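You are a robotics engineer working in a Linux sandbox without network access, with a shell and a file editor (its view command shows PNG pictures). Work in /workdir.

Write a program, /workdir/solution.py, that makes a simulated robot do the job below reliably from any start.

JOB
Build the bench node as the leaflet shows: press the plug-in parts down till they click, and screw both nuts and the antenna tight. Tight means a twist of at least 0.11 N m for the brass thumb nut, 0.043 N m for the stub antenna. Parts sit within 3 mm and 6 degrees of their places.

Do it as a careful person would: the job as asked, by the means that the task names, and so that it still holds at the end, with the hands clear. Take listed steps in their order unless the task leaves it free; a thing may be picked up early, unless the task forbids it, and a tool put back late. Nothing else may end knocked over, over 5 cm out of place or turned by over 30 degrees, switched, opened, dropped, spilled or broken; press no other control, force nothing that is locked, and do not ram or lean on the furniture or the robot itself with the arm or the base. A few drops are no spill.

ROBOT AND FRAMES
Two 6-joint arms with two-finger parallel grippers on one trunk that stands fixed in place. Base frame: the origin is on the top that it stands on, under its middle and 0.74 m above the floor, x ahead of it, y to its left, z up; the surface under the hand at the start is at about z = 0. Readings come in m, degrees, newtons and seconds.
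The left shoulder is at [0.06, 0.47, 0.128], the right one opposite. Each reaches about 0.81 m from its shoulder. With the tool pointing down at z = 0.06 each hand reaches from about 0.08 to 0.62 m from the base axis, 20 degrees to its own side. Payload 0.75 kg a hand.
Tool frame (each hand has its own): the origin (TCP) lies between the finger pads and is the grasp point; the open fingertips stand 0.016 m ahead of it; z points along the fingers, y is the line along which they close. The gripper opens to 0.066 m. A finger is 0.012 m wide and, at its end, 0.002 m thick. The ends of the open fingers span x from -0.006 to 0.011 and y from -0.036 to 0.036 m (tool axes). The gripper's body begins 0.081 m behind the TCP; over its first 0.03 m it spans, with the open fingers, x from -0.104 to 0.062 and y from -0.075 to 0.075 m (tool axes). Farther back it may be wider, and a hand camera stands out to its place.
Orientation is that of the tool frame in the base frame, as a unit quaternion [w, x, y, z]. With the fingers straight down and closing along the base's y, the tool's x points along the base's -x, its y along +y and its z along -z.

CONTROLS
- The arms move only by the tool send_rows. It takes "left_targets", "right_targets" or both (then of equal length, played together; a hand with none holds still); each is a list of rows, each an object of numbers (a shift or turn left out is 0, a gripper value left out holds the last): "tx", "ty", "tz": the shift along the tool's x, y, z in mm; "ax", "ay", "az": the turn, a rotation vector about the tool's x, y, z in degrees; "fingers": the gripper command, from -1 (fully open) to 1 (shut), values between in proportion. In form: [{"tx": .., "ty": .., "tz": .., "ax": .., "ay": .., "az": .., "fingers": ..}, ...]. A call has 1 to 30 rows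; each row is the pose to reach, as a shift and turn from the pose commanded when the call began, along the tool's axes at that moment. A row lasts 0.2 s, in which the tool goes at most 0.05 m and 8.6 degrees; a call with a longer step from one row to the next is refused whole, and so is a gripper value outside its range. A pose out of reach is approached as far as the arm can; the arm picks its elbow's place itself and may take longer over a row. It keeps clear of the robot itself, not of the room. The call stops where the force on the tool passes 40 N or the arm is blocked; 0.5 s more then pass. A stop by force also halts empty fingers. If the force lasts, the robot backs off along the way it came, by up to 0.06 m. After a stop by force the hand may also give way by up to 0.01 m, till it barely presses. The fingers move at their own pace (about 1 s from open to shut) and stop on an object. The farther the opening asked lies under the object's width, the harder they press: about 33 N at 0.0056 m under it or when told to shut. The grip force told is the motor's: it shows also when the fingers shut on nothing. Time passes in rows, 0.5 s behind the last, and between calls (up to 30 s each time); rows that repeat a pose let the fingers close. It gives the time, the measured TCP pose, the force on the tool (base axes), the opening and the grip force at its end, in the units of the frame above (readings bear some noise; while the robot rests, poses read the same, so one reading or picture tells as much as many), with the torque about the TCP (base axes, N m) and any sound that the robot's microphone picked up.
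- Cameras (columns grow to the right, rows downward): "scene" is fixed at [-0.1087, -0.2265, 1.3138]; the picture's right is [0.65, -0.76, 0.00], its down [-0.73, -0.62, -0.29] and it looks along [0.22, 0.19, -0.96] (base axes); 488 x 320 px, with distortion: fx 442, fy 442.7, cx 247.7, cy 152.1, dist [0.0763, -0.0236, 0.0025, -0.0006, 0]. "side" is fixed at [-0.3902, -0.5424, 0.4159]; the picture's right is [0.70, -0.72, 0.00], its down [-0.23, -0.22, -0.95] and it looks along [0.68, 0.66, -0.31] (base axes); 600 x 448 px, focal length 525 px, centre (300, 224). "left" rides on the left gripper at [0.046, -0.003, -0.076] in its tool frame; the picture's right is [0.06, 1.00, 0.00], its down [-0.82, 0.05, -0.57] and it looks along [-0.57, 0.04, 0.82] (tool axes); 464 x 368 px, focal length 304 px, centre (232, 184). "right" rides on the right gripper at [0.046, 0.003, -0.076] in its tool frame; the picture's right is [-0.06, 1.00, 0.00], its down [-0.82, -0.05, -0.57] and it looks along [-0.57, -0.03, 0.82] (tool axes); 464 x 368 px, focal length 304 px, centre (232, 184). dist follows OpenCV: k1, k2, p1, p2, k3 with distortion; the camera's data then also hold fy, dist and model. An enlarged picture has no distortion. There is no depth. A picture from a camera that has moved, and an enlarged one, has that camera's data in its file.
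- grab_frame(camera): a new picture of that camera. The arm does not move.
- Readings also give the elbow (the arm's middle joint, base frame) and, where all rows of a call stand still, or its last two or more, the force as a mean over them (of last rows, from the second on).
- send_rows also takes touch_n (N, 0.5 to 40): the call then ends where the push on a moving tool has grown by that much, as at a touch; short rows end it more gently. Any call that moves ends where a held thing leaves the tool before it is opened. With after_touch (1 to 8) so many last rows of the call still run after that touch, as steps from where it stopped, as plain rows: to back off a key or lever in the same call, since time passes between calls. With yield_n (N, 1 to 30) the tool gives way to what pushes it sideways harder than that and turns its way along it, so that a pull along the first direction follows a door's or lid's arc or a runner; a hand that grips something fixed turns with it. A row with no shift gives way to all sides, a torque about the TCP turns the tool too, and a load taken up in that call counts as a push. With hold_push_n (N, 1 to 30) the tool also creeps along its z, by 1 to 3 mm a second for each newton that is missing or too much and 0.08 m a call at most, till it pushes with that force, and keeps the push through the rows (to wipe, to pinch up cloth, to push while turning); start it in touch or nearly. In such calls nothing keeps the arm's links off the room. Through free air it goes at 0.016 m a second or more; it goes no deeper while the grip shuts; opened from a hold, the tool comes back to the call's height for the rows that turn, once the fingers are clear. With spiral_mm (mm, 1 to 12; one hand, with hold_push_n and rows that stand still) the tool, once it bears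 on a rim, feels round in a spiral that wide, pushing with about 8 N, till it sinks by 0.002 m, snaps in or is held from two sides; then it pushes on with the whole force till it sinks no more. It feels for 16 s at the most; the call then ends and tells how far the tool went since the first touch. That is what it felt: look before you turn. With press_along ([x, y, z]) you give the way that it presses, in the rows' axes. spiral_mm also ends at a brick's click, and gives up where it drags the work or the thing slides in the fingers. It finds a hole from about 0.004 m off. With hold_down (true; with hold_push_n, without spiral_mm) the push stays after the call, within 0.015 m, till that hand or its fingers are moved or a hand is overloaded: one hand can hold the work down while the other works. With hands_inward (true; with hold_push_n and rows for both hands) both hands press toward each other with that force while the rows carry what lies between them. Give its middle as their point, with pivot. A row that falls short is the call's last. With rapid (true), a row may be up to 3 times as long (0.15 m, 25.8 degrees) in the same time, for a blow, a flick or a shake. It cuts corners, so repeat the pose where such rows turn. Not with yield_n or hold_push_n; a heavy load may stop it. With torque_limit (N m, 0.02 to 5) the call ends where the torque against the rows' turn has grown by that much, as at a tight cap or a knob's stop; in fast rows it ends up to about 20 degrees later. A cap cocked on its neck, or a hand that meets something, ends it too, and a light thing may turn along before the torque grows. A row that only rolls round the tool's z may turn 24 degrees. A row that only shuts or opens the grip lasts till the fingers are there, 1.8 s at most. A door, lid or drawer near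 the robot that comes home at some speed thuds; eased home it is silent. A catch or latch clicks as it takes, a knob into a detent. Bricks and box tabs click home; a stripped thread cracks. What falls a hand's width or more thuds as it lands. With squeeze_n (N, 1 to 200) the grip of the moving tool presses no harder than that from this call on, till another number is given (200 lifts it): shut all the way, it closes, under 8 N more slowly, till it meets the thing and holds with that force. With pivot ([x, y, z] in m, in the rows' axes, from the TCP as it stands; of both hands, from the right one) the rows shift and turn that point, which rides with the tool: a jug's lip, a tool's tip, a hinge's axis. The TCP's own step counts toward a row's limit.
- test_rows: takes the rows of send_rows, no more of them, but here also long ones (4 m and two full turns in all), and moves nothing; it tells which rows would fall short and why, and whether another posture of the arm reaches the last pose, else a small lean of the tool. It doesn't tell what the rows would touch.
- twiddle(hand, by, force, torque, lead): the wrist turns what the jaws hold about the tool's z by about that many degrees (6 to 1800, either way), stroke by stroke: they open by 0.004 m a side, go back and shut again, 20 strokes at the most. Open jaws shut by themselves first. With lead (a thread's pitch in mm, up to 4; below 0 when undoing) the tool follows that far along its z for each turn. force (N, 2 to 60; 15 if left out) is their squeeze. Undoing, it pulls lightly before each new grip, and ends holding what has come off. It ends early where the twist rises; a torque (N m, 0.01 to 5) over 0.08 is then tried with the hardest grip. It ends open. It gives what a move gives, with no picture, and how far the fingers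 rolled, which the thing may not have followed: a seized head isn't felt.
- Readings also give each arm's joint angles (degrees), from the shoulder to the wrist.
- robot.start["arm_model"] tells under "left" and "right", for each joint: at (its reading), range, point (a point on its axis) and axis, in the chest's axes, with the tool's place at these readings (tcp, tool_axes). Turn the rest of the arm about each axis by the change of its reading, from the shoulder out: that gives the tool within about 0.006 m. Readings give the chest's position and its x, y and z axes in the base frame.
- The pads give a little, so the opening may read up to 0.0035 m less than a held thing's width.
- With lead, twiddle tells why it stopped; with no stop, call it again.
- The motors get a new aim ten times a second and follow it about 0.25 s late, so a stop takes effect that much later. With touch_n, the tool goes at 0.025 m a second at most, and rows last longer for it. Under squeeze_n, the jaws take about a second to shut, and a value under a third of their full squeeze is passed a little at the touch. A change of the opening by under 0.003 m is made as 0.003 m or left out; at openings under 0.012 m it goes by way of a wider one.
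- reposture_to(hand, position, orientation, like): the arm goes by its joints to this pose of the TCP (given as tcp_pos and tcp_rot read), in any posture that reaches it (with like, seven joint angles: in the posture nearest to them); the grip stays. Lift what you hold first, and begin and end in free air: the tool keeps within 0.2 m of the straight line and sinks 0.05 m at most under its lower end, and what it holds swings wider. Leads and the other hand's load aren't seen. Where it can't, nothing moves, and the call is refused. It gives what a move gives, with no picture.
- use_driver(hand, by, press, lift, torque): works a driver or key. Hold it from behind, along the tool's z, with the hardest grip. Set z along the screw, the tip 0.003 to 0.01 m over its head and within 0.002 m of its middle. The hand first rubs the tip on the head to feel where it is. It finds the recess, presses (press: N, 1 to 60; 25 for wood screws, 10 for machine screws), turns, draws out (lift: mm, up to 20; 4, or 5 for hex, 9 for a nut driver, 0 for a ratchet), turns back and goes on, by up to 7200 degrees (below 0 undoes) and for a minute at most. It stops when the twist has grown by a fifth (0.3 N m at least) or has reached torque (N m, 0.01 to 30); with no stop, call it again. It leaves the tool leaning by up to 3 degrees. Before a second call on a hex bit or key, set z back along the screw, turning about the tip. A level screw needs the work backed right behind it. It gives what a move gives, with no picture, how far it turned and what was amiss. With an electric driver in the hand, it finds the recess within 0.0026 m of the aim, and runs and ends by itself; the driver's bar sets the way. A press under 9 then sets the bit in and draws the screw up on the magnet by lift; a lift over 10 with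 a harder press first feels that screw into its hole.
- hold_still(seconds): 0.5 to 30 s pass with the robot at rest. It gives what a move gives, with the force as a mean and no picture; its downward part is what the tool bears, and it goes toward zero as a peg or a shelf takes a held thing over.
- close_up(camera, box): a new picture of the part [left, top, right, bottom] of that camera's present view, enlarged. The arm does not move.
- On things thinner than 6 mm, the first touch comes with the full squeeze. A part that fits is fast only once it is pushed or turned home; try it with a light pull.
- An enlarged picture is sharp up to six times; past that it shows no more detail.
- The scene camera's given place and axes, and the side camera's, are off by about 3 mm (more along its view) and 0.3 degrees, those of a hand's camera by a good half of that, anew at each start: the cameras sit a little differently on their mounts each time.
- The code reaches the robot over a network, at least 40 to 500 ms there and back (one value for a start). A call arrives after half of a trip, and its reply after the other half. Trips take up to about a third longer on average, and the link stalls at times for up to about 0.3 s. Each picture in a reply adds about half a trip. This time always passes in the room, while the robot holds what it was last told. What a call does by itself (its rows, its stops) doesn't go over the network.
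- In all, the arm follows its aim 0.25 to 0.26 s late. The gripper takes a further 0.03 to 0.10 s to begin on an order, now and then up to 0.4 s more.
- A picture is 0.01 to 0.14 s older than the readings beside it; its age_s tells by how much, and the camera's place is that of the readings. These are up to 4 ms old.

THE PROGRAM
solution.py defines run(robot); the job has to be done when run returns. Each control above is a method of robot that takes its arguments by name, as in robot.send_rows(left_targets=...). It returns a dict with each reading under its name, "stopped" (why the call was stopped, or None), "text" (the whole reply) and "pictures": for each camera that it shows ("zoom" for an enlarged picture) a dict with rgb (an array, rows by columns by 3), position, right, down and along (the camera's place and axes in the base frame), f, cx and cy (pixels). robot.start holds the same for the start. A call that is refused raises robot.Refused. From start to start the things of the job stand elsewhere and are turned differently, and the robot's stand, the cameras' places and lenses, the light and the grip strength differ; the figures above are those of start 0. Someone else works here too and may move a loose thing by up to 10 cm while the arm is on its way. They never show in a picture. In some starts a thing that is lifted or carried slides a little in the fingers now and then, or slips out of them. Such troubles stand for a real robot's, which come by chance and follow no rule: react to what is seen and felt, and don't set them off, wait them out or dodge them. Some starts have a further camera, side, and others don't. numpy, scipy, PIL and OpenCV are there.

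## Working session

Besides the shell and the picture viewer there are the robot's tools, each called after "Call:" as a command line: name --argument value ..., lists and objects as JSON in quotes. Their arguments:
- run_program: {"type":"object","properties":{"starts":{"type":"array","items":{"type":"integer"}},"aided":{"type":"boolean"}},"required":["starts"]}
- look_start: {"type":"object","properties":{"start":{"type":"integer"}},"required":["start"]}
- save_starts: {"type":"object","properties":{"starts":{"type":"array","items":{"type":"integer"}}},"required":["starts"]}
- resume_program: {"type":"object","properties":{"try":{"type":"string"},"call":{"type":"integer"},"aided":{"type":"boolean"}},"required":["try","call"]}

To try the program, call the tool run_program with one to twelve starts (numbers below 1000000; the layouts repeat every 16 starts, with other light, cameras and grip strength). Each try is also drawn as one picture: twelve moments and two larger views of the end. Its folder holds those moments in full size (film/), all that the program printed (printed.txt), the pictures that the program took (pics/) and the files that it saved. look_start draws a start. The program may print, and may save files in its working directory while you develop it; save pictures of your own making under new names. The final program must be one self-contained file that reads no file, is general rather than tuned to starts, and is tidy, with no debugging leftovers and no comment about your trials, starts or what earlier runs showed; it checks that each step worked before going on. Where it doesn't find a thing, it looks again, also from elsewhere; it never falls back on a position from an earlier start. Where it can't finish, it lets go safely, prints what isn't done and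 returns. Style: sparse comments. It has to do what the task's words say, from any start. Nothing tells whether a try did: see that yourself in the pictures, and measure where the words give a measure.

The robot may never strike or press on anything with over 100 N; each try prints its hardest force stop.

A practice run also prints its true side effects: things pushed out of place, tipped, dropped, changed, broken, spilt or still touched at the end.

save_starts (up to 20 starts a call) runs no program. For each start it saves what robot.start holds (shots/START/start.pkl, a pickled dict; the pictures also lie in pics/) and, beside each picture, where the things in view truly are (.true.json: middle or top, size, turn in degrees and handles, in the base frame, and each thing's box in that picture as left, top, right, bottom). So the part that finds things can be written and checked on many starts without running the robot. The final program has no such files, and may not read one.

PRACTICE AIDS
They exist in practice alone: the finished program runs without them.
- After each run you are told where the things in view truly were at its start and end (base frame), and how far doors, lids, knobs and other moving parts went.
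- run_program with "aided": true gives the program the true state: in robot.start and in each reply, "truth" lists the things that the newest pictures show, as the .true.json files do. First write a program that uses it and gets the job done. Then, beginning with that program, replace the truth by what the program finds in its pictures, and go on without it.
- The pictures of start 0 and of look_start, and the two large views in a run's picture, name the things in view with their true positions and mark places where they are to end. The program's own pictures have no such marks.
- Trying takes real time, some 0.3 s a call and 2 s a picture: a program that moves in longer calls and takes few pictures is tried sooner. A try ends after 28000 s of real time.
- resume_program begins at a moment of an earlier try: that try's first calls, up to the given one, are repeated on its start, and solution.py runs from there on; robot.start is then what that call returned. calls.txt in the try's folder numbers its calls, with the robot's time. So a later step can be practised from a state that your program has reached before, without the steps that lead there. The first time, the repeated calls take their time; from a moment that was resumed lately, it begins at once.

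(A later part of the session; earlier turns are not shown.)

Call:
run_program --starts '[48,49,50,51,52,53,54,55,56,57,58,59]'

```text
start 48: the program ran to its end; ended at 1807 s after 840 calls; force stops 0; side effects: none; picture: runs/030_start48/film.png
truly, at the start (base frame, m): node chassis middle [0.186, 0.263, 0.021], turned 28.0 degrees; computer board middle [0.255, 0.019, 0.031], turned -84.0 degrees; controller board middle [0.345, 0.203, 0.008], turned -153.0 degrees; nylon spacer middle [0.194, -0.054, 0.01], turned -73.0 degrees; nylon spacer middle [0.262, 0.125, 0.01], turned -107.0 degrees; chip cooler middle [0.442, 0.116, 0.008], turned -161.0 degrees; brass thumb nut middle [0.257, -0.292, 0.008], turned 80.0 degrees; brass thumb nut middle [0.358, -0.102, 0.016], turned -81.0 degrees; four-pole plug middle [0.315, -0.246, 0.006], turned -124.0 degrees; three-pole plug middle [0.174, 0.061, 0.006], turned 102.0 degrees; radio module middle [0.423, -0.058, 0.01], turned 108.0 degrees; clip-in fan middle [0.271, -0.121, 0.01], turned 102.0 degrees; stub antenna middle [0.348, -0.184, 0.033], turned 88.0 degrees; peg block middle [0.35, -0.106, 0.008], turned -92.0 degrees; board rest middle [0.255, 0.024, 0.011], turned -84.0 degrees; bench node leaflet middle [0.586, -0.101, 0.133], turned -93.0 degrees
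truly, at the end (base frame, m): node chassis middle [0.176, 0.278, 0.021], turned 19.0 degrees; computer board middle [0.177, 0.279, 0.022], turned 19.0 degrees; controller board middle [0.176, 0.278, 0.032], turned 19.0 degrees; nylon spacer middle [0.196, 0.261, 0.025], turned 167.0 degrees; nylon spacer middle [0.141, 0.242, 0.025], turned 41.0 degrees; chip cooler middle [0.162, 0.271, 0.024], turned -161.0 degrees; brass thumb nut middle [0.141, 0.242, 0.044], turned -118.0 degrees; brass thumb nut middle [0.196, 0.261, 0.044], turned 159.0 degrees; four-pole plug middle [0.214, 0.304, 0.047], turned 19.0 degrees; three-pole plug middle [0.223, 0.278, 0.047], turned 19.0 degrees; radio module middle [0.19, 0.296, 0.046], turned 19.0 degrees; clip-in fan middle [0.161, 0.278, 0.046], turned 19.0 degrees; stub antenna middle [0.127, 0.282, 0.066], turned 48.0 degrees; grey fuse carrier middle [0.275, 0.52, 0.013], turned -84.0 degrees; nut block middle [0.235, 0.42, 0.007], turned -90.0 degrees; purple fuse carrier middle [0.331, 0.52, 0.013], turned -99.0 degrees

start 49: the program ran to its end; ended at 1785 s after 922 calls; force stops 0; side effects: none; picture: runs/030_start49/film.png
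truly, at the start (base frame, m): node chassis middle [0.254, -0.097, 0.021], turned 99.0 degrees; computer board middle [0.237, 0.062, 0.031], turned -70.0 degrees; controller board middle [0.11, 0.099, 0.008], turned -74.0 degrees; nylon spacer middle [0.332, 0.217, 0.01], turned -58.0 degrees; nylon spacer middle [0.131, -0.164, 0.01], turned 33.0 degrees; chip cooler middle [0.121, -0.05, 0.008], turned 50.0 degrees; brass thumb nut middle [0.265, -0.236, 0.008], turned 30.0 degrees; brass thumb nut middle [0.174, -0.201, 0.008], turned 111.0 degrees; four-pole plug middle [0.129, -0.12, 0.006], turned -163.0 degrees; three-pole plug middle [0.465, -0.243, 0.006], turned 24.0 degrees; radio module middle [0.169, -0.404, 0.01], turned 99.0 degrees; clip-in fan middle [0.414, 0.038, 0.01], turned -1.0 degrees; stub antenna middle [0.359, -0.26, 0.033], turned 96.0 degrees; board rest middle [0.235, 0.067, 0.011], turned -70.0 degrees; board rest middle [0.335, 0.08, 0.011], turned -90.0 degrees; peg block middle [0.351, -0.182, 0.008], turned -84.0 degrees
truly, at the end (base frame, m): node chassis middle [0.261, -0.117, 0.021], turned 81.0 degrees; computer board middle [0.261, -0.116, 0.022], turned 80.0 degrees; controller board middle [0.261, -0.117, 0.032], turned 81.0 degrees; nylon spacer middle [0.275, -0.165, 0.025], turned 29.0 degrees; nylon spacer middle [0.285, -0.108, 0.025], turned -125.0 degrees; chip cooler middle [0.26, -0.133, 0.024], turned 81.0 degrees; brass thumb nut middle [0.285, -0.107, 0.044], turned -131.0 degrees; brass thumb nut middle [0.275, -0.165, 0.044], turned -142.0 degrees; four-pole plug middle [0.256, -0.072, 0.047], turned 81.0 degrees; three-pole plug middle [0.283, -0.076, 0.047], turned 80.0 degrees; radio module middle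 [0.251, -0.096, 0.046], turned 81.0 degrees; clip-in fan middle [0.254, -0.131, 0.046], turned 81.0 degrees; stub antenna middle [0.234, -0.158, 0.066], turned -57.0 degrees; knurled nut middle [0.235, 0.444, 0.019], turned 90.0 degrees; knurled nut middle [0.235, 0.396, 0.019], turned 90.0 degrees; grey fuse carrier middle [0.275, 0.52, 0.013], turned -84.0 degrees

start 50: the program ran to its end; ended at 1639 s after 881 calls; force stops 0; side effects: none; picture: runs/030_start50/film.png
truly, at the start (base frame, m): node chassis middle [0.254, -0.03, 0.021], turned -99.0 degrees; computer board middle [0.257, 0.151, 0.031], turned -85.0 degrees; controller board middle [0.44, 0.206, 0.008], turned 61.0 degrees; nylon spacer middle [0.471, -0.045, 0.01], turned 163.0 degrees; nylon spacer middle [0.245, -0.164, 0.01], turned 32.0 degrees; chip cooler middle [0.064, 0.083, 0.008], turned 137.0 degrees; brass thumb nut middle [0.123, -0.09, 0.008], turned 107.0 degrees; brass thumb nut middle [0.373, -0.2, 0.008], turned 78.0 degrees; four-pole plug middle [0.309, -0.225, 0.006], turned -33.0 degrees; three-pole plug middle [0.137, -0.037, 0.006], turned 127.0 degrees; radio module middle [0.258, -0.261, 0.01], turned -112.0 degrees; clip-in fan middle [0.197, -0.153, 0.01], turned 166.0 degrees; stub antenna middle [0.379, -0.112, 0.033], turned 102.0 degrees; peg block middle [0.363, -0.036, 0.008], turned -78.0 degrees; board rest middle [0.335, 0.13, 0.011], turned -90.0 degrees; board rest middle [0.256, 0.157, 0.011], turned -85.0 degrees
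truly, at the end (base frame, m): node chassis middle [0.245, -0.046, 0.021], turned -99.0 degrees; computer board middle [0.245, -0.046, 0.022], turned -99.0 degrees; controller board middle [0.245, -0.045, 0.032], turned -99.0 degrees; nylon spacer middle [0.23, 0.002, 0.025], turned 36.0 degrees; nylon spacer middle [0.221, -0.055, 0.025], turned 19.0 degrees; chip cooler middle [0.246, -0.029, 0.024], turned -99.0 degrees; brass thumb nut middle [0.221, -0.055, 0.044], turned 159.0 degrees; brass thumb nut middle [0.23, 0.002, 0.044], turned 81.0 degrees; four-pole plug middle [0.25, -0.091, 0.047], turned -99.0 degrees; three-pole plug middle [0.223, -0.086, 0.047], turned -100.0 degrees; radio module middle [0.254, -0.066, 0.046], turned -99.0 degrees; clip-in fan middle [0.252, -0.031, 0.046], turned -99.0 degrees; stub antenna middle [0.271, -0.004, 0.066], turned -179.0 degrees; knurled nut middle [0.235, 0.446, 0.019], turned 90.0 degrees; knurled nut middle [0.235, 0.494, 0.019], turned 90.0 degrees; locking bar middle [0.315, 0.43, 0.006], turned -90.0 degrees

start 51: the program ran to its end; ended at 1846 s after 919 calls; force stops 0; side effects: none; picture: runs/030_start51/film.png
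truly, at the start (base frame, m): node chassis middle [0.162, -0.159, 0.021], turned -84.0 degrees; computer board middle [0.262, 0.055, 0.031], turned -88.0 degrees; controller board middle [0.131, 0.005, 0.008], turned 126.0 degrees; nylon spacer middle [0.194, 0.187, 0.01], turned 146.0 degrees; nylon spacer middle [0.43, -0.248, 0.01], turned -127.0 degrees; chip cooler middle [0.414, 0.085, 0.008], turned -106.0 degrees; brass thumb nut middle [0.4, -0.059, 0.008], turned 155.0 degrees; brass thumb nut middle [0.265, -0.041, 0.008], turned 83.0 degrees; four-pole plug middle [0.402, 0.019, 0.006], turned 79.0 degrees; three-pole plug middle [0.31, -0.325, 0.006], turned 62.0 degrees; radio module middle [0.123, -0.311, 0.01], turned -108.0 degrees; clip-in fan middle [0.45, -0.091, 0.01], turned -8.0 degrees; stub antenna middle [0.348, -0.211, 0.033], turned 87.0 degrees; purple fuse carrier middle [0.331, 0.52, 0.013], turned -99.0 degrees; grey fuse carrier middle [0.275, 0.52, 0.013], turned -84.0 degrees; locking bar middle [0.315, 0.38, 0.006], turned -90.0 degrees
truly, at the end (base frame, m): node chassis middle [0.183, -0.198, 0.021], turned -83.0 degrees; computer board middle [0.182, -0.199, 0.022], turned -83.0 degrees; controller board middle [0.182, -0.198, 0.032], turned -83.0 degrees; nylon spacer middle [0.155, -0.155, 0.025], turned -90.0 degrees; nylon spacer middle [0.162, -0.213, 0.025], turned 144.0 degrees; chip cooler middle [0.178, -0.183, 0.024], turned -83.0 degrees; brass thumb nut middle [0.155, -0.156, 0.044], turned 34.0 degrees; brass thumb nut middle [0.162, -0.213, 0.044], turned -74.0 degrees; four-pole plug middle [0.2, -0.241, 0.047], turned -84.0 degrees; three-pole plug middle [0.172, -0.244, 0.047], turned -84.0 degrees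; radio module middle [0.197, -0.216, 0.046], turned -83.0 degrees; clip-in fan middle [0.185, -0.183, 0.046], turned -84.0 degrees; stub antenna middle [0.197, -0.151, 0.066], turned 105.0 degrees; knurled nut middle [0.235, 0.444, 0.019], turned 90.0 degrees; knurled nut middle [0.235, 0.396, 0.019], turned 90.0 degrees; grey fuse carrier middle [0.275, 0.52, 0.013], turned -84.0 degrees

start 52: the program ran to its end; ended at 1821 s after 930 calls; force stops 0; side effects: none; picture: runs/030_start52/film.png
truly, at the start (base frame, m): node chassis middle [0.222, -0.076, 0.021], turned -179.0 degrees; computer board middle [0.239, 0.109, 0.031], turned -109.0 degrees; controller board middle [0.438, 0.095, 0.008], turned 115.0 degrees; nylon spacer middle [0.191, -0.228, 0.01], turned -79.0 degrees; nylon spacer middle [0.261, -0.339, 0.01], turned 33.0 degrees; chip cooler middle [0.456, -0.005, 0.008], turned -7.0 degrees; brass thumb nut middle [0.392, -0.211, 0.008], turned -33.0 degrees; brass thumb nut middle [0.236, -0.239, 0.008], turned -118.0 degrees; four-pole plug middle [0.078, 0.019, 0.006], turned -65.0 degrees; three-pole plug middle [0.096, -0.057, 0.006], turned 90.0 degrees; radio module middle [0.236, -0.196, 0.01], turned 19.0 degrees; clip-in fan middle [0.07, -0.195, 0.01], turned 45.0 degrees; stub antenna middle [0.327, -0.2, 0.033], turned 88.0 degrees; purple fuse carrier middle [0.331, 0.52, 0.013], turned -99.0 degrees; grey fuse carrier middle [0.275, 0.52, 0.013], turned -84.0 degrees; locking bar middle [0.315, 0.38, 0.006], turned -90.0 degrees
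truly, at the end (base frame, m): node chassis middle [0.223, -0.092, 0.021], turned 172.0 degrees; computer board middle [0.223, -0.091, 0.022], turned 172.0 degrees; controller board middle [0.223, -0.091, 0.032], turned 172.0 degrees; nylon spacer middle [0.213, -0.068, 0.025], turned 41.0 degrees; nylon spacer middle [0.271, -0.076, 0.025], turned 154.0 degrees; chip cooler middle [0.239, -0.091, 0.024], turned 173.0 degrees; brass thumb nut middle [0.213, -0.068, 0.044], turned 15.0 degrees; brass thumb nut middle [0.271, -0.076, 0.044], turned -88.0 degrees; four-pole plug middle [0.178, -0.098, 0.047], turned 171.0 degrees; three-pole plug middle [0.182, -0.07, 0.047], turned 172.0 degrees; radio module middle [0.203, -0.101, 0.046], turned 172.0 degrees; clip-in fan middle [0.237, -0.098, 0.046], turned 172.0 degrees; stub antenna middle [0.265, -0.117, 0.066], turned 141.0 degrees; knurled nut middle [0.235, 0.444, 0.019], turned 90.0 degrees; knurled nut middle [0.235, 0.396, 0.019], turned 90.0 degrees; grey fuse carrier middle [0.275, 0.52, 0.013], turned -84.0 degrees

start 53: the program ran to its end; ended at 1846 s after 876 calls; force stops 0; side effects: none; picture: runs/030_start53/film.png
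truly, at the start (base frame, m): node chassis middle [0.221, -0.033, 0.021], turned -95.0 degrees; computer board middle [0.246, 0.118, 0.031], turned -92.0 degrees; controller board middle [0.395, 0.267, 0.008], turned -143.0 degrees; nylon spacer middle [0.169, -0.284, 0.01], turned -69.0 degrees; nylon spacer middle [0.155, -0.186, 0.01], turned 134.0 degrees; chip cooler middle [0.285, 0.307, 0.008], turned -8.0 degrees; brass thumb nut middle [0.24, -0.216, 0.008], turned 167.0 degrees; brass thumb nut middle [0.364, -0.213, 0.008], turned -118.0 degrees; four-pole plug middle [0.103, -0.062, 0.006], turned -56.0 degrees; three-pole plug middle [0.415, -0.004, 0.006], turned -157.0 degrees; radio module middle [0.121, -0.149, 0.01], turned 87.0 degrees; clip-in fan middle [0.105, 0.022, 0.01], turned -176.0 degrees; stub antenna middle [0.354, -0.152, 0.033], turned 98.0 degrees; locking bar middle [0.315, 0.43, 0.006], turned -90.0 degrees; purple fuse carrier middle [0.331, 0.57, 0.013], turned -99.0 degrees; nut block middle [0.235, 0.47, 0.007], turned -90.0 degrees
truly, at the end (base frame, m): node chassis middle [0.217, -0.036, 0.021], turned -95.0 degrees; computer board middle [0.217, -0.036, 0.022], turned -95.0 degrees; controller board middle [0.217, -0.035, 0.032], turned -95.0 degrees; nylon spacer middle [0.199, 0.011, 0.025], turned 10.0 degrees; nylon spacer middle [0.194, -0.046, 0.025], turned 37.0 degrees; chip cooler middle [0.216, -0.019, 0.024], turned -95.0 degrees; brass thumb nut middle [0.199, 0.011, 0.044], turned -92.0 degrees; brass thumb nut middle [0.194, -0.047, 0.044], turned 125.0 degrees; four-pole plug middle [0.226, -0.08, 0.047], turned -96.0 degrees; three-pole plug middle [0.198, -0.078, 0.047], turned -95.0 degrees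; radio module middle [0.228, -0.056, 0.046], turned -96.0 degrees; clip-in fan middle [0.223, -0.021, 0.046], turned -95.0 degrees; stub antenna middle [0.241, 0.008, 0.066], turned -157.0 degrees; locking bar middle [0.315, 0.43, 0.006], turned -90.0 degrees; scrap tray middle [0.27, -0.465, 0.014], turned -90.0 degrees; nut block middle [0.235, 0.47, 0.007], turned -90.0 degrees

start 54: the program ran to its end; ended at 1949 s after 845 calls; force stops 0; side effects: none; picture: runs/030_start54/film.png
truly, at the start (base frame, m): node chassis middle [0.212, -0.133, 0.021], turned 166.0 degrees; computer board middle [0.234, 0.035, 0.031], turned -110.0 degrees; controller board middle [0.412, 0.086, 0.008], turned -105.0 degrees; nylon spacer middle [0.403, -0.058, 0.01], turned -76.0 degrees; nylon spacer middle [0.336, 0.128, 0.01], turned -73.0 degrees; chip cooler middle [0.471, -0.096, 0.008], turned 102.0 degrees; brass thumb nut middle [0.18, -0.254, 0.008], turned -148.0 degrees; brass thumb nut middle [0.102, -0.039, 0.008], turned -7.0 degrees; four-pole plug middle [0.367, -0.417, 0.006], turned 6.0 degrees; three-pole plug middle [0.403, -0.094, 0.006], turned -9.0 degrees; radio module middle [0.376, -0.335, 0.01], turned -172.0 degrees; clip-in fan middle [0.116, -0.309, 0.01], turned 110.0 degrees; stub antenna middle [0.336, -0.236, 0.033], turned 93.0 degrees; board rest middle [0.335, 0.03, 0.011], turned -90.0 degrees; board rest middle [0.236, 0.04, 0.011], turned -110.0 degrees; peg block middle [0.332, -0.158, 0.008], turned -87.0 degrees
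truly, at the end (base frame, m): node chassis middle [0.209, -0.144, 0.021], turned 158.0 degrees; computer board middle [0.209, -0.143, 0.022], turned 158.0 degrees; controller board middle [0.209, -0.143, 0.032], turned 158.0 degrees; nylon spacer middle [0.205, -0.118, 0.025], turned 134.0 degrees; nylon spacer middle [0.259, -0.139, 0.025], turned 2.0 degrees; chip cooler middle [0.225, -0.147, 0.024], turned -22.0 degrees; brass thumb nut middle [0.259, -0.14, 0.044], turned -30.0 degrees; brass thumb nut middle [0.205, -0.118, 0.044], turned 91.0 degrees; four-pole plug middle [0.163, -0.139, 0.047], turned 158.0 degrees; three-pole plug middle [0.173, -0.113, 0.047], turned 158.0 degrees; radio module middle [0.186, -0.148, 0.046], turned 158.0 degrees; clip-in fan middle [0.221, -0.153, 0.046], turned 158.0 degrees; stub antenna middle [0.243, -0.178, 0.066], turned 137.0 degrees; grey fuse carrier middle [0.275, 0.47, 0.013], turned -84.0 degrees; purple fuse carrier middle [0.331, 0.47, 0.013], turned -99.0 degrees; knurled nut middle [0.235, 0.394, 0.019], turned 90.0 degrees

start 55: the program ran to its end; ended at 1704 s after 873 calls; force stops 0; side effects: none; picture: runs/030_start55/film.png
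truly, at the start (base frame, m): node chassis middle [0.183, -0.119, 0.021], turned -163.0 degrees; computer board middle [0.246, 0.049, 0.031], turned -85.0 degrees; controller board middle [0.364, 0.061, 0.016], turned 19.0 degrees; nylon spacer middle [0.286, -0.153, 0.01], turned -168.0 degrees; nylon spacer middle [0.41, -0.032, 0.01], turned 80.0 degrees; chip cooler middle [0.293, 0.181, 0.008], turned 103.0 degrees; brass thumb nut middle [0.428, 0.174, 0.008], turned 96.0 degrees; brass thumb nut middle [0.259, -0.23, 0.008], turned 121.0 degrees; four-pole plug middle [0.17, 0.09, 0.006], turned -10.0 degrees; three-pole plug middle [0.067, -0.189, 0.006], turned 93.0 degrees; radio module middle [0.159, -0.019, 0.01], turned 19.0 degrees; clip-in fan middle [0.342, -0.317, 0.01], turned 172.0 degrees; stub antenna middle [0.355, -0.196, 0.033], turned 89.0 degrees; board rest middle [0.246, 0.054, 0.011], turned -85.0 degrees; board rest middle [0.337, 0.082, 0.011], turned -114.0 degrees; peg block middle [0.356, -0.118, 0.008], turned -91.0 degrees
truly, at the end (base frame, m): node chassis middle [0.192, -0.124, 0.021], turned -134.0 degrees; computer board middle [0.192, -0.125, 0.022], turned -133.0 degrees; controller board middle [0.192, -0.125, 0.032], turned -134.0 degrees; nylon spacer middle [0.168, -0.118, 0.025], turned -105.0 degrees; nylon spacer middle [0.208, -0.077, 0.025], turned -158.0 degrees; chip cooler middle [0.202, -0.112, 0.024], turned 47.0 degrees; brass thumb nut middle [0.207, -0.076, 0.044], turned -79.0 degrees; brass thumb nut middle [0.167, -0.119, 0.044], turned -107.0 degrees; four-pole plug middle [0.171, -0.166, 0.047], turned -134.0 degrees; three-pole plug middle [0.15, -0.146, 0.047], turned -133.0 degrees; radio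 module middle [0.188, -0.148, 0.046], turned -134.0 degrees; clip-in fan middle [0.206, -0.118, 0.046], turned -135.0 degrees; stub antenna middle [0.237, -0.106, 0.066], turned -138.0 degrees; locking bar middle [0.315, 0.38, 0.006], turned -90.0 degrees; scrap tray middle [0.271, -0.515, 0.014], turned -90.0 degrees; long thumb nut middle [0.191, -0.656, 0.057], turned -90.0 degrees

start 56: the program ran to its end; ended at 2137 s after 913 calls; force stops 0; side effects: none; picture: runs/030_start56/film.png
truly, at the start (base frame, m): node chassis middle [0.232, -0.089, 0.021], turned -94.0 degrees; computer board middle [0.251, 0.094, 0.031], turned -85.0 degrees; controller board middle [0.358, 0.206, 0.008], turned -161.0 degrees; nylon spacer middle [0.158, -0.187, 0.01], turned 175.0 degrees; nylon spacer middle [0.245, 0.01, 0.01], turned 45.0 degrees; chip cooler middle [0.081, 0.027, 0.008], turned 176.0 degrees; brass thumb nut middle [0.459, 0.02, 0.008], turned -10.0 degrees; brass thumb nut middle [0.345, -0.266, 0.008], turned -155.0 degrees; four-pole plug middle [0.146, -0.111, 0.006], turned 61.0 degrees; three-pole plug middle [0.063, -0.107, 0.006], turned -170.0 degrees; radio module middle [0.145, -0.064, 0.01], turned -44.0 degrees; clip-in fan middle [0.15, -0.272, 0.01], turned 139.0 degrees; stub antenna middle [0.338, -0.205, 0.033], turned 98.0 degrees; scrap tray middle [0.271, -0.515, 0.014], turned -90.0 degrees; locking bar middle [0.315, 0.38, 0.006], turned -90.0 degrees; knurled nut middle [0.235, 0.444, 0.019], turned 90.0 degrees
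truly, at the end (base frame, m): node chassis middle [0.229, -0.1, 0.021], turned -97.0 degrees; computer board middle [0.229, -0.1, 0.022], turned -97.0 degrees; controller board middle [0.229, -0.099, 0.032], turned -97.0 degrees; nylon spacer middle [0.213, -0.053, 0.025], turned -28.0 degrees; nylon spacer middle [0.206, -0.111, 0.025], turned -115.0 degrees; chip cooler middle [0.229, -0.084, 0.024], turned -96.0 degrees; brass thumb nut middle [0.206, -0.11, 0.044], turned 148.0 degrees; brass thumb nut middle [0.213, -0.053, 0.044], turned -71.0 degrees; four-pole plug middle [0.237, -0.145, 0.047], turned -96.0 degrees; three-pole plug middle [0.209, -0.141, 0.047], turned -98.0 degrees; radio module middle [0.24, -0.12, 0.046], turned -97.0 degrees; clip-in fan middle [0.236, -0.085, 0.046], turned -97.0 degrees; stub antenna middle [0.254, -0.057, 0.066], turned 10.0 degrees; knurled nut middle [0.235, 0.444, 0.019], turned 90.0 degrees; knurled nut middle [0.235, 0.396, 0.019], turned 90.0 degrees; locking bar middle [0.315, 0.38, 0.006], turned -90.0 degrees

start 57: the program ran to its end; ended at 1820 s after 990 calls; force stops 1, the hardest at 41 N; side effects: none; picture: runs/030_start57/film.png
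truly, at the start (base frame, m): node chassis middle [0.259, -0.049, 0.021], turned -89.0 degrees; computer board middle [0.222, 0.173, 0.031], turned -124.0 degrees; controller board middle [0.435, 0.232, 0.008], turned -77.0 degrees; nylon spacer middle [0.259, -0.202, 0.01], turned -37.0 degrees; nylon spacer middle [0.442, -0.148, 0.01], turned 82.0 degrees; chip cooler middle [0.405, -0.023, 0.008], turned -171.0 degrees; brass thumb nut middle [0.255, 0.074, 0.008], turned 175.0 degrees; brass thumb nut middle [0.167, -0.196, 0.008], turned 116.0 degrees; four-pole plug middle [0.331, -0.21, 0.006], turned 65.0 degrees; three-pole plug middle [0.14, -0.073, 0.006], turned 102.0 degrees; radio module middle [0.181, -0.064, 0.01], turned 26.0 degrees; clip-in fan middle [0.396, -0.258, 0.01], turned 19.0 degrees; stub antenna middle [0.339, -0.15, 0.033], turned 90.0 degrees; board rest middle [0.335, 0.13, 0.011], turned -90.0 degrees; peg block middle [0.34, -0.072, 0.008], turned -90.0 degrees; board rest middle [0.225, 0.178, 0.011], turned -124.0 degrees
truly, at the end (base frame, m): node chassis middle [0.251, -0.047, 0.021], turned -94.0 degrees; computer board middle [0.251, -0.048, 0.022], turned -95.0 degrees; controller board middle [0.251, -0.047, 0.032], turned -95.0 degrees; nylon spacer middle [0.232, 0.0, 0.025], turned 151.0 degrees; nylon spacer middle [0.228, -0.058, 0.025], turned -62.0 degrees; chip cooler middle [0.25, -0.031, 0.024], turned 86.0 degrees; brass thumb nut middle [0.228, -0.059, 0.044], turned -165.0 degrees; brass thumb nut middle [0.232, -0.001, 0.044], turned 149.0 degrees; four-pole plug middle [0.26, -0.092, 0.047], turned -94.0 degrees; three-pole plug middle [0.233, -0.09, 0.047], turned -95.0 degrees; radio module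 middle [0.262, -0.067, 0.046], turned -94.0 degrees; clip-in fan middle [0.257, -0.032, 0.046], turned -94.0 degrees; stub antenna middle [0.274, -0.004, 0.066], turned 153.0 degrees; knurled nut middle [0.235, 0.446, 0.019], turned 90.0 degrees; knurled nut middle [0.235, 0.494, 0.019], turned 90.0 degrees; scrap tray middle [0.271, -0.465, 0.014], turned -90.0 degrees

start 58: the program ran to its end; ended at 1948 s after 836 calls; force stops 0; side effects: none; picture: runs/030_start58/film.png
truly, at the start (base frame, m): node chassis middle [0.394, -0.318, 0.021], turned 109.0 degrees; computer board middle [0.172, 0.019, 0.031], turned -71.0 degrees; controller board middle [0.452, 0.018, 0.008], turned -99.0 degrees; nylon spacer middle [0.343, -0.09, 0.018], turned -134.0 degrees; nylon spacer middle [0.181, -0.285, 0.01], turned 160.0 degrees; chip cooler middle [0.262, -0.107, 0.008], turned 47.0 degrees; brass thumb nut middle [0.298, 0.232, 0.008], turned 142.0 degrees; brass thumb nut middle [0.206, -0.153, 0.008], turned 85.0 degrees; four-pole plug middle [0.149, -0.076, 0.006], turned 59.0 degrees; three-pole plug middle [0.451, -0.179, 0.006], turned -8.0 degrees; radio module middle [0.281, -0.379, 0.01], turned -50.0 degrees; clip-in fan middle [0.073, -0.298, 0.01], turned 104.0 degrees; stub antenna middle [0.332, -0.177, 0.033], turned 90.0 degrees; board rest middle [0.335, 0.08, 0.011], turned -90.0 degrees; peg block middle [0.331, -0.099, 0.008], turned -90.0 degrees; board rest middle [0.17, 0.024, 0.011], turned -71.0 degrees
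truly, at the end (base frame, m): node chassis middle [0.384, -0.325, 0.021], turned 101.0 degrees; computer board middle [0.384, -0.324, 0.022], turned 101.0 degrees; controller board middle [0.385, -0.324, 0.032], turned 101.0 degrees; nylon spacer middle [0.414, -0.365, 0.025], turned -54.0 degrees; chip cooler middle [0.389, -0.339, 0.024], turned -79.0 degrees; brass thumb nut middle [0.414, -0.365, 0.044], turned -79.0 degrees; brass thumb nut middle [0.404, -0.308, 0.044], turned 76.0 degrees; four-pole plug middle [0.364, -0.283, 0.048], turned 100.0 degrees; three-pole plug middle [0.392, -0.278, 0.047], turned 100.0 degrees; radio module middle [0.369, -0.308, 0.046], turned 101.0 degrees; clip-in fan middle [0.383, -0.34, 0.046], turned 101.0 degrees; stub antenna middle [0.373, -0.372, 0.066], turned 95.0 degrees; knurled nut middle [0.235, 0.444, 0.019], turned 90.0 degrees; knurled nut middle [0.235, 0.396, 0.019], turned 90.0 degrees; grey fuse carrier middle [0.275, 0.52, 0.013], turned -84.0 degrees; purple fuse carrier middle [0.33, 0.52, 0.013], turned -99.0 degrees

start 59: the program ran to its end; ended at 2057 s after 917 calls; force stops 0; side effects: none; picture: runs/030_start59/film.png
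truly, at the start (base frame, m): node chassis middle [0.077, -0.2, 0.021], turned -100.0 degrees; computer board middle [0.25, -0.06, 0.031], turned -101.0 degrees; controller board middle [0.462, -0.015, 0.008], turned 55.0 degrees; nylon spacer middle [0.053, -0.065, 0.01], turned -177.0 degrees; nylon spacer middle [0.215, -0.223, 0.01], turned 90.0 degrees; chip cooler middle [0.284, -0.163, 0.008], turned 57.0 degrees; brass thumb nut middle [0.276, -0.227, 0.008], turned 45.0 degrees; brass thumb nut middle [0.373, -0.161, 0.009], turned 106.0 degrees; four-pole plug middle [0.246, -0.369, 0.006], turned -97.0 degrees; three-pole plug middle [0.284, -0.299, 0.006], turned -173.0 degrees; radio module middle [0.453, -0.135, 0.01], turned -45.0 degrees; clip-in fan middle [0.445, -0.232, 0.01], turned -147.0 degrees; stub antenna middle [0.357, -0.285, 0.033], turned 97.0 degrees; purple fuse carrier middle [0.331, 0.42, 0.013], turned -99.0 degrees; grey fuse carrier middle [0.275, 0.42, 0.013], turned -84.0 degrees; orange fuse carrier middle [0.221, 0.42, 0.013], turned -87.0 degrees
truly, at the end (base frame, m): node chassis middle [0.158, -0.307, 0.021], turned -47.0 degrees; computer board middle [0.159, -0.308, 0.022], turned -47.0 degrees; controller board middle [0.158, -0.308, 0.032], turned -47.0 degrees; nylon spacer middle [0.111, -0.29, 0.025], turned -99.0 degrees; nylon spacer middle [0.15, -0.332, 0.025], turned -153.0 degrees; chip cooler middle [0.146, -0.297, 0.024], turned -47.0 degrees; brass thumb nut middle [0.111, -0.29, 0.044], turned -104.0 degrees; brass thumb nut middle [0.151, -0.332, 0.044], turned 14.0 degrees; four-pole plug middle [0.198, -0.331, 0.048], turned -46.0 degrees; three-pole plug middle [0.177, -0.35, 0.047], turned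 -46.0 degrees; radio module middle [0.18, -0.313, 0.046], turned -46.0 degrees; clip-in fan middle [0.151, -0.293, 0.046], turned -46.0 degrees; stub antenna middle [0.142, -0.261, 0.066], turned -77.0 degrees; grey fuse carrier middle [0.275, 0.42, 0.013], turned -84.0 degrees; purple fuse carrier middle [0.331, 0.42, 0.013], turned -99.0 degrees; orange fuse carrier middle [0.221, 0.42, 0.013], turned -87.0 degrees
```

```bash
cd /workdir; for s in 48 49 50 51 52 53 54 55 56 57 58 59; do echo "=== $s snaps $(grep -c 'reply.*snap' runs/030_start$s/log.txt)"; grep -E "TROUBLE|CRASH|GAVE UP|nudge|ALL DONE" runs/030_start$s/log.txt | cut -c1-170; done; cat runs/030_*/log.txt | grep "  reply" | sed -E 's/.*reply //; s/[0-9.]+/N/g' | sort | uniq -c | sort -rn | cut -c1-220
```

```text
=== 48 snaps 5
[126 276s c45] TROUBLE the cooler is not where it was
[838 1800s c115] ALL DONE
=== 49 snaps 5
[178 349s c47] TROUBLE the spacer sits badly in the fingers
[433 846s c69] TROUBLE the nut is not where it was
[690 1326s c91] TROUBLE the radio can't be put down there
[785 1512s c98] TROUBLE the fan sits badly in the fingers
[919 1773s c105] ALL DONE
=== 50 snaps 5
[878 1627s c86] ALL DONE
=== 51 snaps 5
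[130 270s c42] TROUBLE stopped in row 10 (right hand): the held thing left the tool; the commanded pose is now the measured one
[190 388s c66] TROUBLE the cooler is not where it was
[210 440s c81] TROUBLE the cooler is not where it was
[916 1834s c133] ALL DONE
=== 52 snaps 5
[927 1809s c103] ALL DONE
=== 53 snaps 5
[873 1833s c97] ALL DONE
=== 54 snaps 5
[842 1936s c100] ALL DONE
=== 55 snaps 5
[283 528s c65] TROUBLE stopped in row 6 (right hand): the held thing left the tool; the commanded pose is now the measured one
[870 1694s c113] ALL DONE
=== 56 snaps 5
[910 2125s c93] ALL DONE
=== 57 snaps 5
[599 1127s c89] TROUBLE the three-pole plug is not on its seat
[718 1322s c99] TROUBLE the three-pole plug found no way into its seat
[987 1809s c119] ALL DONE
=== 58 snaps 5
[149 373s c51] TROUBLE the cooler is not where it was
[834 1940s c110] ALL DONE
=== 59 snaps 5
[682 1541s c91] TROUBLE the fingers can't get level with the four-pole plug
[914 2044s c109] ALL DONE
     66 send_rows stopped in row N (right hand): the torque grew by the amount asked; the commanded pose is now the measured one
     60 send_rows heard: snap
     10 send_rows stopped in row N (left hand): the torque grew by the amount asked; the commanded pose is now the measured one
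      2 send_rows stopped in row N (right hand): the held thing left the tool; the commanded pose is now the measured one
      1 send_rows stopped in row N (right hand): the force on the tool passed its limit at N N (the readings are from after the stop); the commanded pose is now the measured one
```

View /workdir/runs/030_start59/film.png

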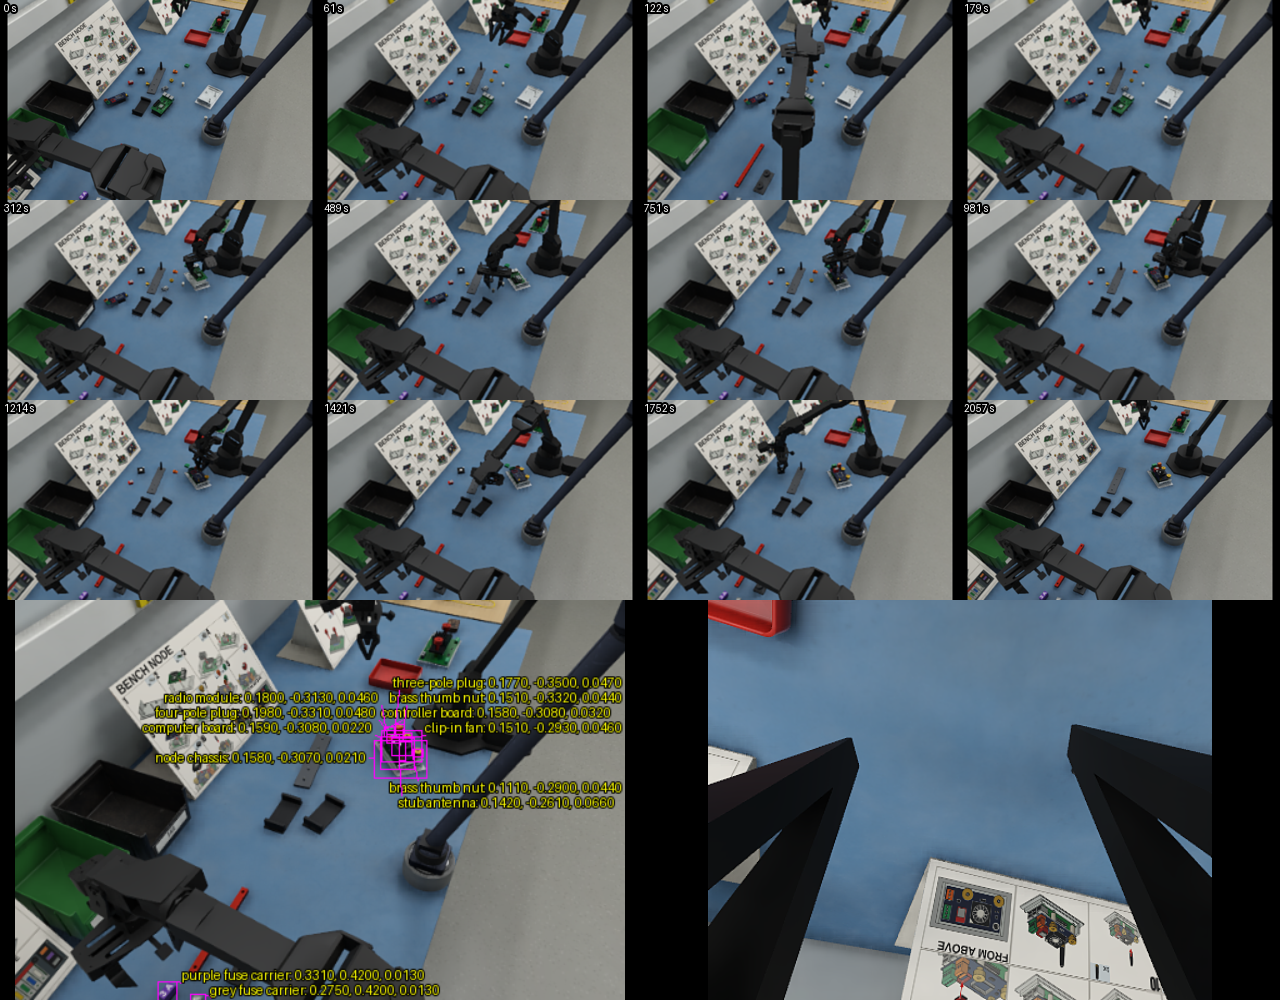

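```bash
cd /workdir; sed -n '/===== three-pole/,/===== four-pole/p' runs/030_start57/log.txt | grep -v "   poise" | cut -c1-150 | awk 'NR>14' | head -120
```

```text
[534 1024s c85] #125 check three-pole plug sup 0.94 len 157 d [-0.09 -0.08 -0.17] [ 0.09  0.2  -0.05]
[537 1030s c85] pick miss [0.32 0.11 0.06] force [-1.2 -0.9  1.4]
[538 1031s c85] gripped three-pole plug 15.90 16.60 25.60 force [0.31 0.19 1.7 ] moved [ 0.38 -0.28 -0.07]
[540 1034s c85] #126 hold three-pole plug sup 0.93 len 157 d [-0.19 -0.02  0.48] [-0.09 -0.07  0.09]
[543 1041s c85] #127 hold three-pole plug sup 0.83 len 157 d [ 0.07 -0.02 -0.11] [-0.02 -0.11  0.  ]
[545 1045s c85] put [ 0.71  0.09 -2.15] [-0.9 -0.8  2.3]
[546 1047s c85] put [ 0.88  0.03 -1.26] [ 0.7 -1.1  5.9]
[550 1052s c85] #128 check three-pole plug sup 0.95 len 158 d [0.41 0.36 1.59] [-0.41  0.21 -0.31]
[550 1052s c85] plan three-pole plug right final True cost 0.00 0.00 lean 0.46 w 12
[552 1058s c85] #129 check three-pole plug sup 0.92 len 81 d [-1.7   1.52 -0.71] [-0.11  0.32 -0.14]
[554 1060s c86] #130 check three-pole plug sup 0.86 len 82 d [ 0.51 -0.25 -0.55] [-0.28  0.81  0.01]
[557 1065s c86] pick miss [-0.66 -0.63 -0.24] force [-2.2 -3.   1.5]
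[558 1067s c86] gripped three-pole plug 10.90 12 26.30 force [-1.87 -2.44  0.66] moved [-0.66 -0.82 -0.29]
[560 1069s c86] #131 hold three-pole plug sup 0.81 len 82 d [ 0.13 -0.07 -0.29] [-0.31  0.07  0.21]
[562 1072s c86] #132 hold three-pole plug sup 0.79 len 53 d [-6.63  0.01  6.53] [  0.01 -17.88   0.02]
[563 1072s c87] #133 check node sup 0.79 len 1200 d [4.24 0.47 3.83] [-0.39 -0.6   0.14]
[566 1077s c87] #134 hold three-pole plug sup 0.78 len 52 d [-0.11  0.01  0.32] [ 0.06  0.2  -0.08]
[567 1077s c87] #135 check node sup 0.82 len 768 d [-0.13  0.02 -0.62] [-0.05  0.25  0.15]
[571 1084s c87] hover [0. 0.] [-0.01 -0.01  1.49] [ 0.17 -0.42  0.05] [-2.7 -3.9  0. ]
[572 1086s c87] dip [ 0.47 -0.77 -3.31] [-3.5 -4.4 -0.7]
[573 1086s c87] #136 hold three-pole plug sup 0.81 len 53 d [-0.05 -0.06  0.1 ] [-0.05  0.03  0.03]
[574 1086s c87] #137 check node sup 0.80 len 770 d [-0.1  -0.25 -0.18] [-0.23  0.01  0.01]
[574 1086s c87] dipped [ 0.33 -0.68 -3.41] [-3.5 -4.4 -0.7]
[575 1089s c87] lowered [ 0.5  -0.95 -0.25] [-0.7 -2.3  0.8]
[576 1091s c87] push 8 [ 1.38  0.36 -1.63] [0.67 1.53 3.08]
[577 1093s c87] push 14 [ 1.03  0.31 -2.4 ] [ 1.5   4.36 11.29]
[579 1096s c87] push 20 [ 0.96  0.62 -2.44] [ 3.45  5.38 21.94]
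[580 1098s c87] push 26 [ 0.9   0.96 -2.89] [ 4.29  7.41 27.47]
[581 1100s c87] push 31 [ 0.44  1.74 -4.12] [ 2.73  8.86 27.74]
[586 1107s c88] #138 check node sup 0.85 len 1418 d [-0.24  0.22 -0.01] [-0.07  0.18  0.03]
[587 1107s c88] #139 height three-pole plug sup 0.68 len 57 d [ 0.12 -0.48  4.88] [ 0.74  0.34 -0.29]
[591 1116s c88] push 15 [-0.39 10.01 12.71] [ 2.26  3.98 17.31]
[592 1118s c88] push 23 [-0.25 10.   12.58] [ 3.16  6.29 23.14]
[593 1119s c88] push 29 [ 0.13 10.24 12.33] [ 4.83  8.55 30.58]
[594 1121s c88] push 34 [ 0.12 10.35 12.4 ] [ 5.54 10.96 35.98]
[595 1123s c88]   reply send_rows stopped in row 5 (right hand): the force on the tool passed its limit at 41 N (the readings are from after the stop)
[598 1127s c89] #140 check node sup 0.85 len 1612 d [-0.01  0.01  0.36] [ 0.21 -0.31 -0.24]
[599 1127s c89] #141 height three-pole plug sup 0.47 len 85 d [0.2  0.14 8.13] [ 2.01 -1.29 -4.21]
[599 1127s c89] TROUBLE the three-pole plug is not on its seat
[601 1131s c95] #142 inspect three-pole plug sup 0.82 len 86 d [ 2.49 -0.06 -1.35] [ 1.32 17.02 -6.58]
[601 1131s c95] plan three-pole plug right final True cost 0.20 0.59 lean 1.73 w 12
[604 1144s c95] #143 check three-pole plug sup 0.90 len 48 d [0.88 0.52 3.06] [ 0.02  0.04 -2.7 ]
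[606 1146s c95] #144 check three-pole plug sup 0.81 len 57 d [ 0.48 -0.02  1.64] [ 0.12  0.21 -0.21]
[608 1150s c95] pick miss [0.77 0.36 0.29] force [-0.2  0.5  0.8]
[609 1151s c95] gripped three-pole plug 11.00 12 26.70 force [-0.65 -0.72  2.6 ] moved [1.05 0.86 1.36]
[611 1154s c95] #145 hold three-pole plug sup 0.73 len 73 d [-0.78 -0.13  0.09] [-0.32 -4.29  0.42]
[613 1156s c95] #146 hold three-pole plug sup 0.81 len 73 d [ 0.11  0.   -0.11] [-0.08 -0.06  0.02]
[614 1156s c96] #147 check node sup 0.82 len 1083 d [-0.06 -0.25  0.35] [-0.26  0.19  0.14]
[617 1160s c96] #148 hold three-pole plug sup 0.78 len 73 d [ 0.42  0.03 -0.24] [-0.03  1.77 -0.04]
[618 1160s c96] #149 check node sup 0.80 len 1057 d [ 0.16 -0.15  0.19] [ 0.    0.64 -0.16]
[619 1163s c96] hover [0. 0.] [-0.66  0.47  2.78] [ 0.5  -0.01  0.02] [-1.7 -2.5  0. ]
[620 1165s c96] dip [-0.6   0.26 -1.37] [-1.6 -4.   1.1]
[621 1166s c96] dip [-0.43  0.3  -1.43] [-2.6 -5.9  4.8]
[622 1168s c96] dip [-0.53  0.34 -1.44] [-2.8 -5.1  5.5]
[623 1168s c96] #150 hold three-pole plug sup 0.78 len 74 d [ 0.22  0.01 -0.07] [ 0.02  1.1  -0.09]
[624 1168s c96] #151 check node sup 0.82 len 844 d [ 0.04  0.04 -0.28] [-0.05 -0.82  0.04]
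[624 1168s c96] dipped [-0.49  0.92 -0.83] [-2.8 -5.1  5.5]
[625 1170s c96] lowered [-0.43  1.18  6.18] [-3.  -6.7  8. ]
[626 1172s c96] push 8 [-0.27  1.3   6.06] [ 1.41  2.4  12.58]
[627 1174s c96] push 14 [0.04 1.64 5.59] [ 2.17  3.56 16.53]
[635 1188s c96] hover [ 0.   -0.25] [-0.66 -0.26  3.03] [ 0.66 -0.2  -0.28] [-0.2  0.4  1.5]
[636 1190s c96] dip [ 0.55 -0.48 -0.94] [ 0.4 -1.9  5.4]
[637 1191s c96] dip [ 0.52 -0.49 -0.93] [0.4 0.3 7.5]
[638 1193s c96] dip [ 0.5  -0.33 -0.89] [ 0.2 -0.3  8.1]
[639 1193s c97] #152 hold three-pole plug sup 0.85 len 73 d [-0.39  0.09  0.21] [-0.03 -2.64  0.25]
[640 1193s c97] #153 check node sup 0.83 len 855 d [ 0.31 -0.22 -0.01] [ 0.02 -0.06  0.07]
[640 1193s c97] dipped [ 0.36 -1.51 -1.14] [ 0.2 -0.3  8.1]
[641 1196s c97] lowered [ 0.25 -1.46  5.72] [-2.2 -3.3  7.7]
[642 1198s c97] push 8 [ 0.31 -1.25  5.64] [ 0.54  2.06 12.86]
[643 1199s c97] push 14 [ 0.57 -1.32  5.75] [ 2.3   4.54 17.02]
[648 1209s c97] hover [ 0.   -0.25] [-0.93  0.04  3.39] [ 0.53 -0.32 -0.12] [-1.1 -3.4  1.1]
[649 1211s c97] dip [-0.68 -0.13 -0.59] [-0.5 -2.9  0.5]
[650 1212s c97] dip [-0.28 -0.05 -1.19] [-1.  -7.5  3.2]
[651 1214s c97] dip [-0.34 -0.06 -1.19] [-3.1 -6.1  6.3]
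[652 1214s c97] #154 hold three-pole plug sup 0.83 len 73 d [ 0.31  0.01 -0.22] [ 0.05  1.11 -0.1 ]
[653 1214s c97] #155 check node sup 0.83 len 898 d [-0.32  0.13 -0.04] [ 0.04 -0.11 -0.13]
[653 1214s c97] dipped [-0.2   0.84 -0.78] [-3.1 -6.1  6.3]
[654 1217s c97] lowered [-0.23  0.96  6.13] [-4.  -9.   9.6]
[655 1219s c97] push 8 [-0.07  1.16  6.2 ] [ 1.02  1.84 11.79]
[656 1220s c97] push 14 [-0.21  1.39  6.1 ] [ 2.47  3.48 17.36]
[661 1230s c97] hover [ 0.   -0.25] [-0.42  0.41  3.08] [ 0.23  0.03 -0.02] [-1.4 -3.2  0.7]
[662 1232s c97] dip [-0.24  0.01 -0.77] [ 0.1 -0.4  1.5]
[663 1234s c97] dip [-0.44 -0.01 -0.81] [-1.8 -4.7  5.1]
[664 1236s c97] dip [-0.34  0.01 -0.93] [-0.5 -4.3  4.1]
[665 1236s c97] #156 hold three-pole plug sup 0.84 len 73 d [-0.18  0.01 -0.  ] [-0.02 -1.33 -0.02]
[666 1236s c98] #157 check node sup 0.84 len 872 d [0.09 0.16 0.02] [0.01 0.01 0.06]
[666 1236s c98] dipped [-0.18 -0.56 -1.  ] [-0.5 -4.3  4.1]
[667 1238s c98] lowered [-0.29 -0.44  6.03] [-2.  -4.1 10.4]
[668 1240s c98] push 8 [-0.2  -0.41  6.01] [ 0.94  1.24 10.65]
[669 1242s c98] push 14 [-0.01 -0.15  5.93] [ 2.17  3.69 17.82]
[672 1248s c98] hover [0.75 0.  ] [0.11 0.54 3.67] [ 0.62 -0.36 -0.37] [ 1.4  4.1 -1. ]
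[673 1250s c98] dip [ 0.78  0.03 -0.65] [-0.5 -2.5  3.1]
[674 1252s c98] dip [ 0.77  0.13 -0.65] [-1.7 -3.1  7.1]
[675 1253s c98] dip [ 0.73  0.18 -0.69] [-0.5 -3.5  7. ]
[676 1253s c98] #158 hold three-pole plug sup 0.78 len 73 d [ 0.5  -0.01 -0.23] [-0.02  1.87 -0.06]
[677 1253s c98] #159 check node sup 0.82 len 897 d [0.16 0.08 0.27] [ 0.07 -0.02 -0.1 ]
[677 1253s c98] dipped [ 0.82  0.86 -0.51] [-0.5 -3.5  7. ]
[678 1256s c98] lowered [0.75 0.81 6.56] [-1.9 -6.4  9. ]
[679 1258s c98] push 8 [0.87 1.08 6.47] [ 1.52  3.15 12.43]
[680 1260s c98] push 14 [1.01 1.16 6.44] [ 2.68  3.75 17.87]
[685 1269s c98] hover [ 0.5  -0.25] [-0.05 -0.46  4.17] [ 0.33 -0.03  0.07] [ 0.5  2.4 -1.8]
[686 1271s c98] dip [ 1.17 -0.68 -0.57] [-0.7 -1.3  1.6]
[687 1273s c98] dip [ 1.04 -0.76 -0.96] [-1.5 -2.4  8.3]
[688 1275s c98] dip [ 0.97 -0.62 -0.93] [-1.8 -4.   8.1]
[689 1275s c98] #160 hold three-pole plug sup 0.85 len 73 d [-0.36  0.03  0.16] [-0.05 -1.72  0.14]
[690 1275s c98] #161 check node sup 0.85 len 873 d [ 0.01 -0.22 -0.36] [-0.09 -0.37  0.16]
[690 1275s c98] dipped [ 0.77 -1.28 -0.77] [-1.8 -4.   8.1]
[691 1277s c98] lowered [ 0.48 -1.18  6.34] [-1.4 -5.1  8.1]
[692 1279s c98] push 8 [ 0.65 -1.06  6.21] [ 0.89  1.03 10.81]
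[693 1281s c98] push 14 [ 0.96 -0.89  6.14] [ 2.77  4.49 16.87]
[696 1287s c99] hover [ 0.25 -0.25] [-0.82  0.25  4.43] [ 0.79 -0.24 -0.62] [ 1.   4.4 -0.2]
[697 1289s c99] dip [ 0.04 -0.31 -0.52] [-1.4 -2.1  2.9]
[698 1291s c99] dip [-0.15 -0.16 -0.64] [-0.9 -3.   8.5]
[699 1293s c99] dip [-0.23 -0.09 -0.61] [-0.5 -3.   6.8]
[700 1293s c99] #162 hold three-pole plug sup 0.81 len 73 d [ 0.44  0.01 -0.17] [0.   1.91 0.16]
[701 1293s c99] #163 check node sup 0.83 len 887 d [-0.23  0.34  0.19] [ 0.09  0.38 -0.13]
[701 1293s c99] dipped [ 0.1   0.87 -0.54] [-0.5 -3.   6.8]
[702 1295s c99] lowered [0.19 1.01 6.55] [-1.  -3.6  8.6]
[703 1297s c99] push 8 [0.34 1.07 6.4 ] [1.49 0.29 7.36]
[704 1299s c99] push 14 [0.52 1.18 6.37] [ 2.73  3.94 17.48]
```

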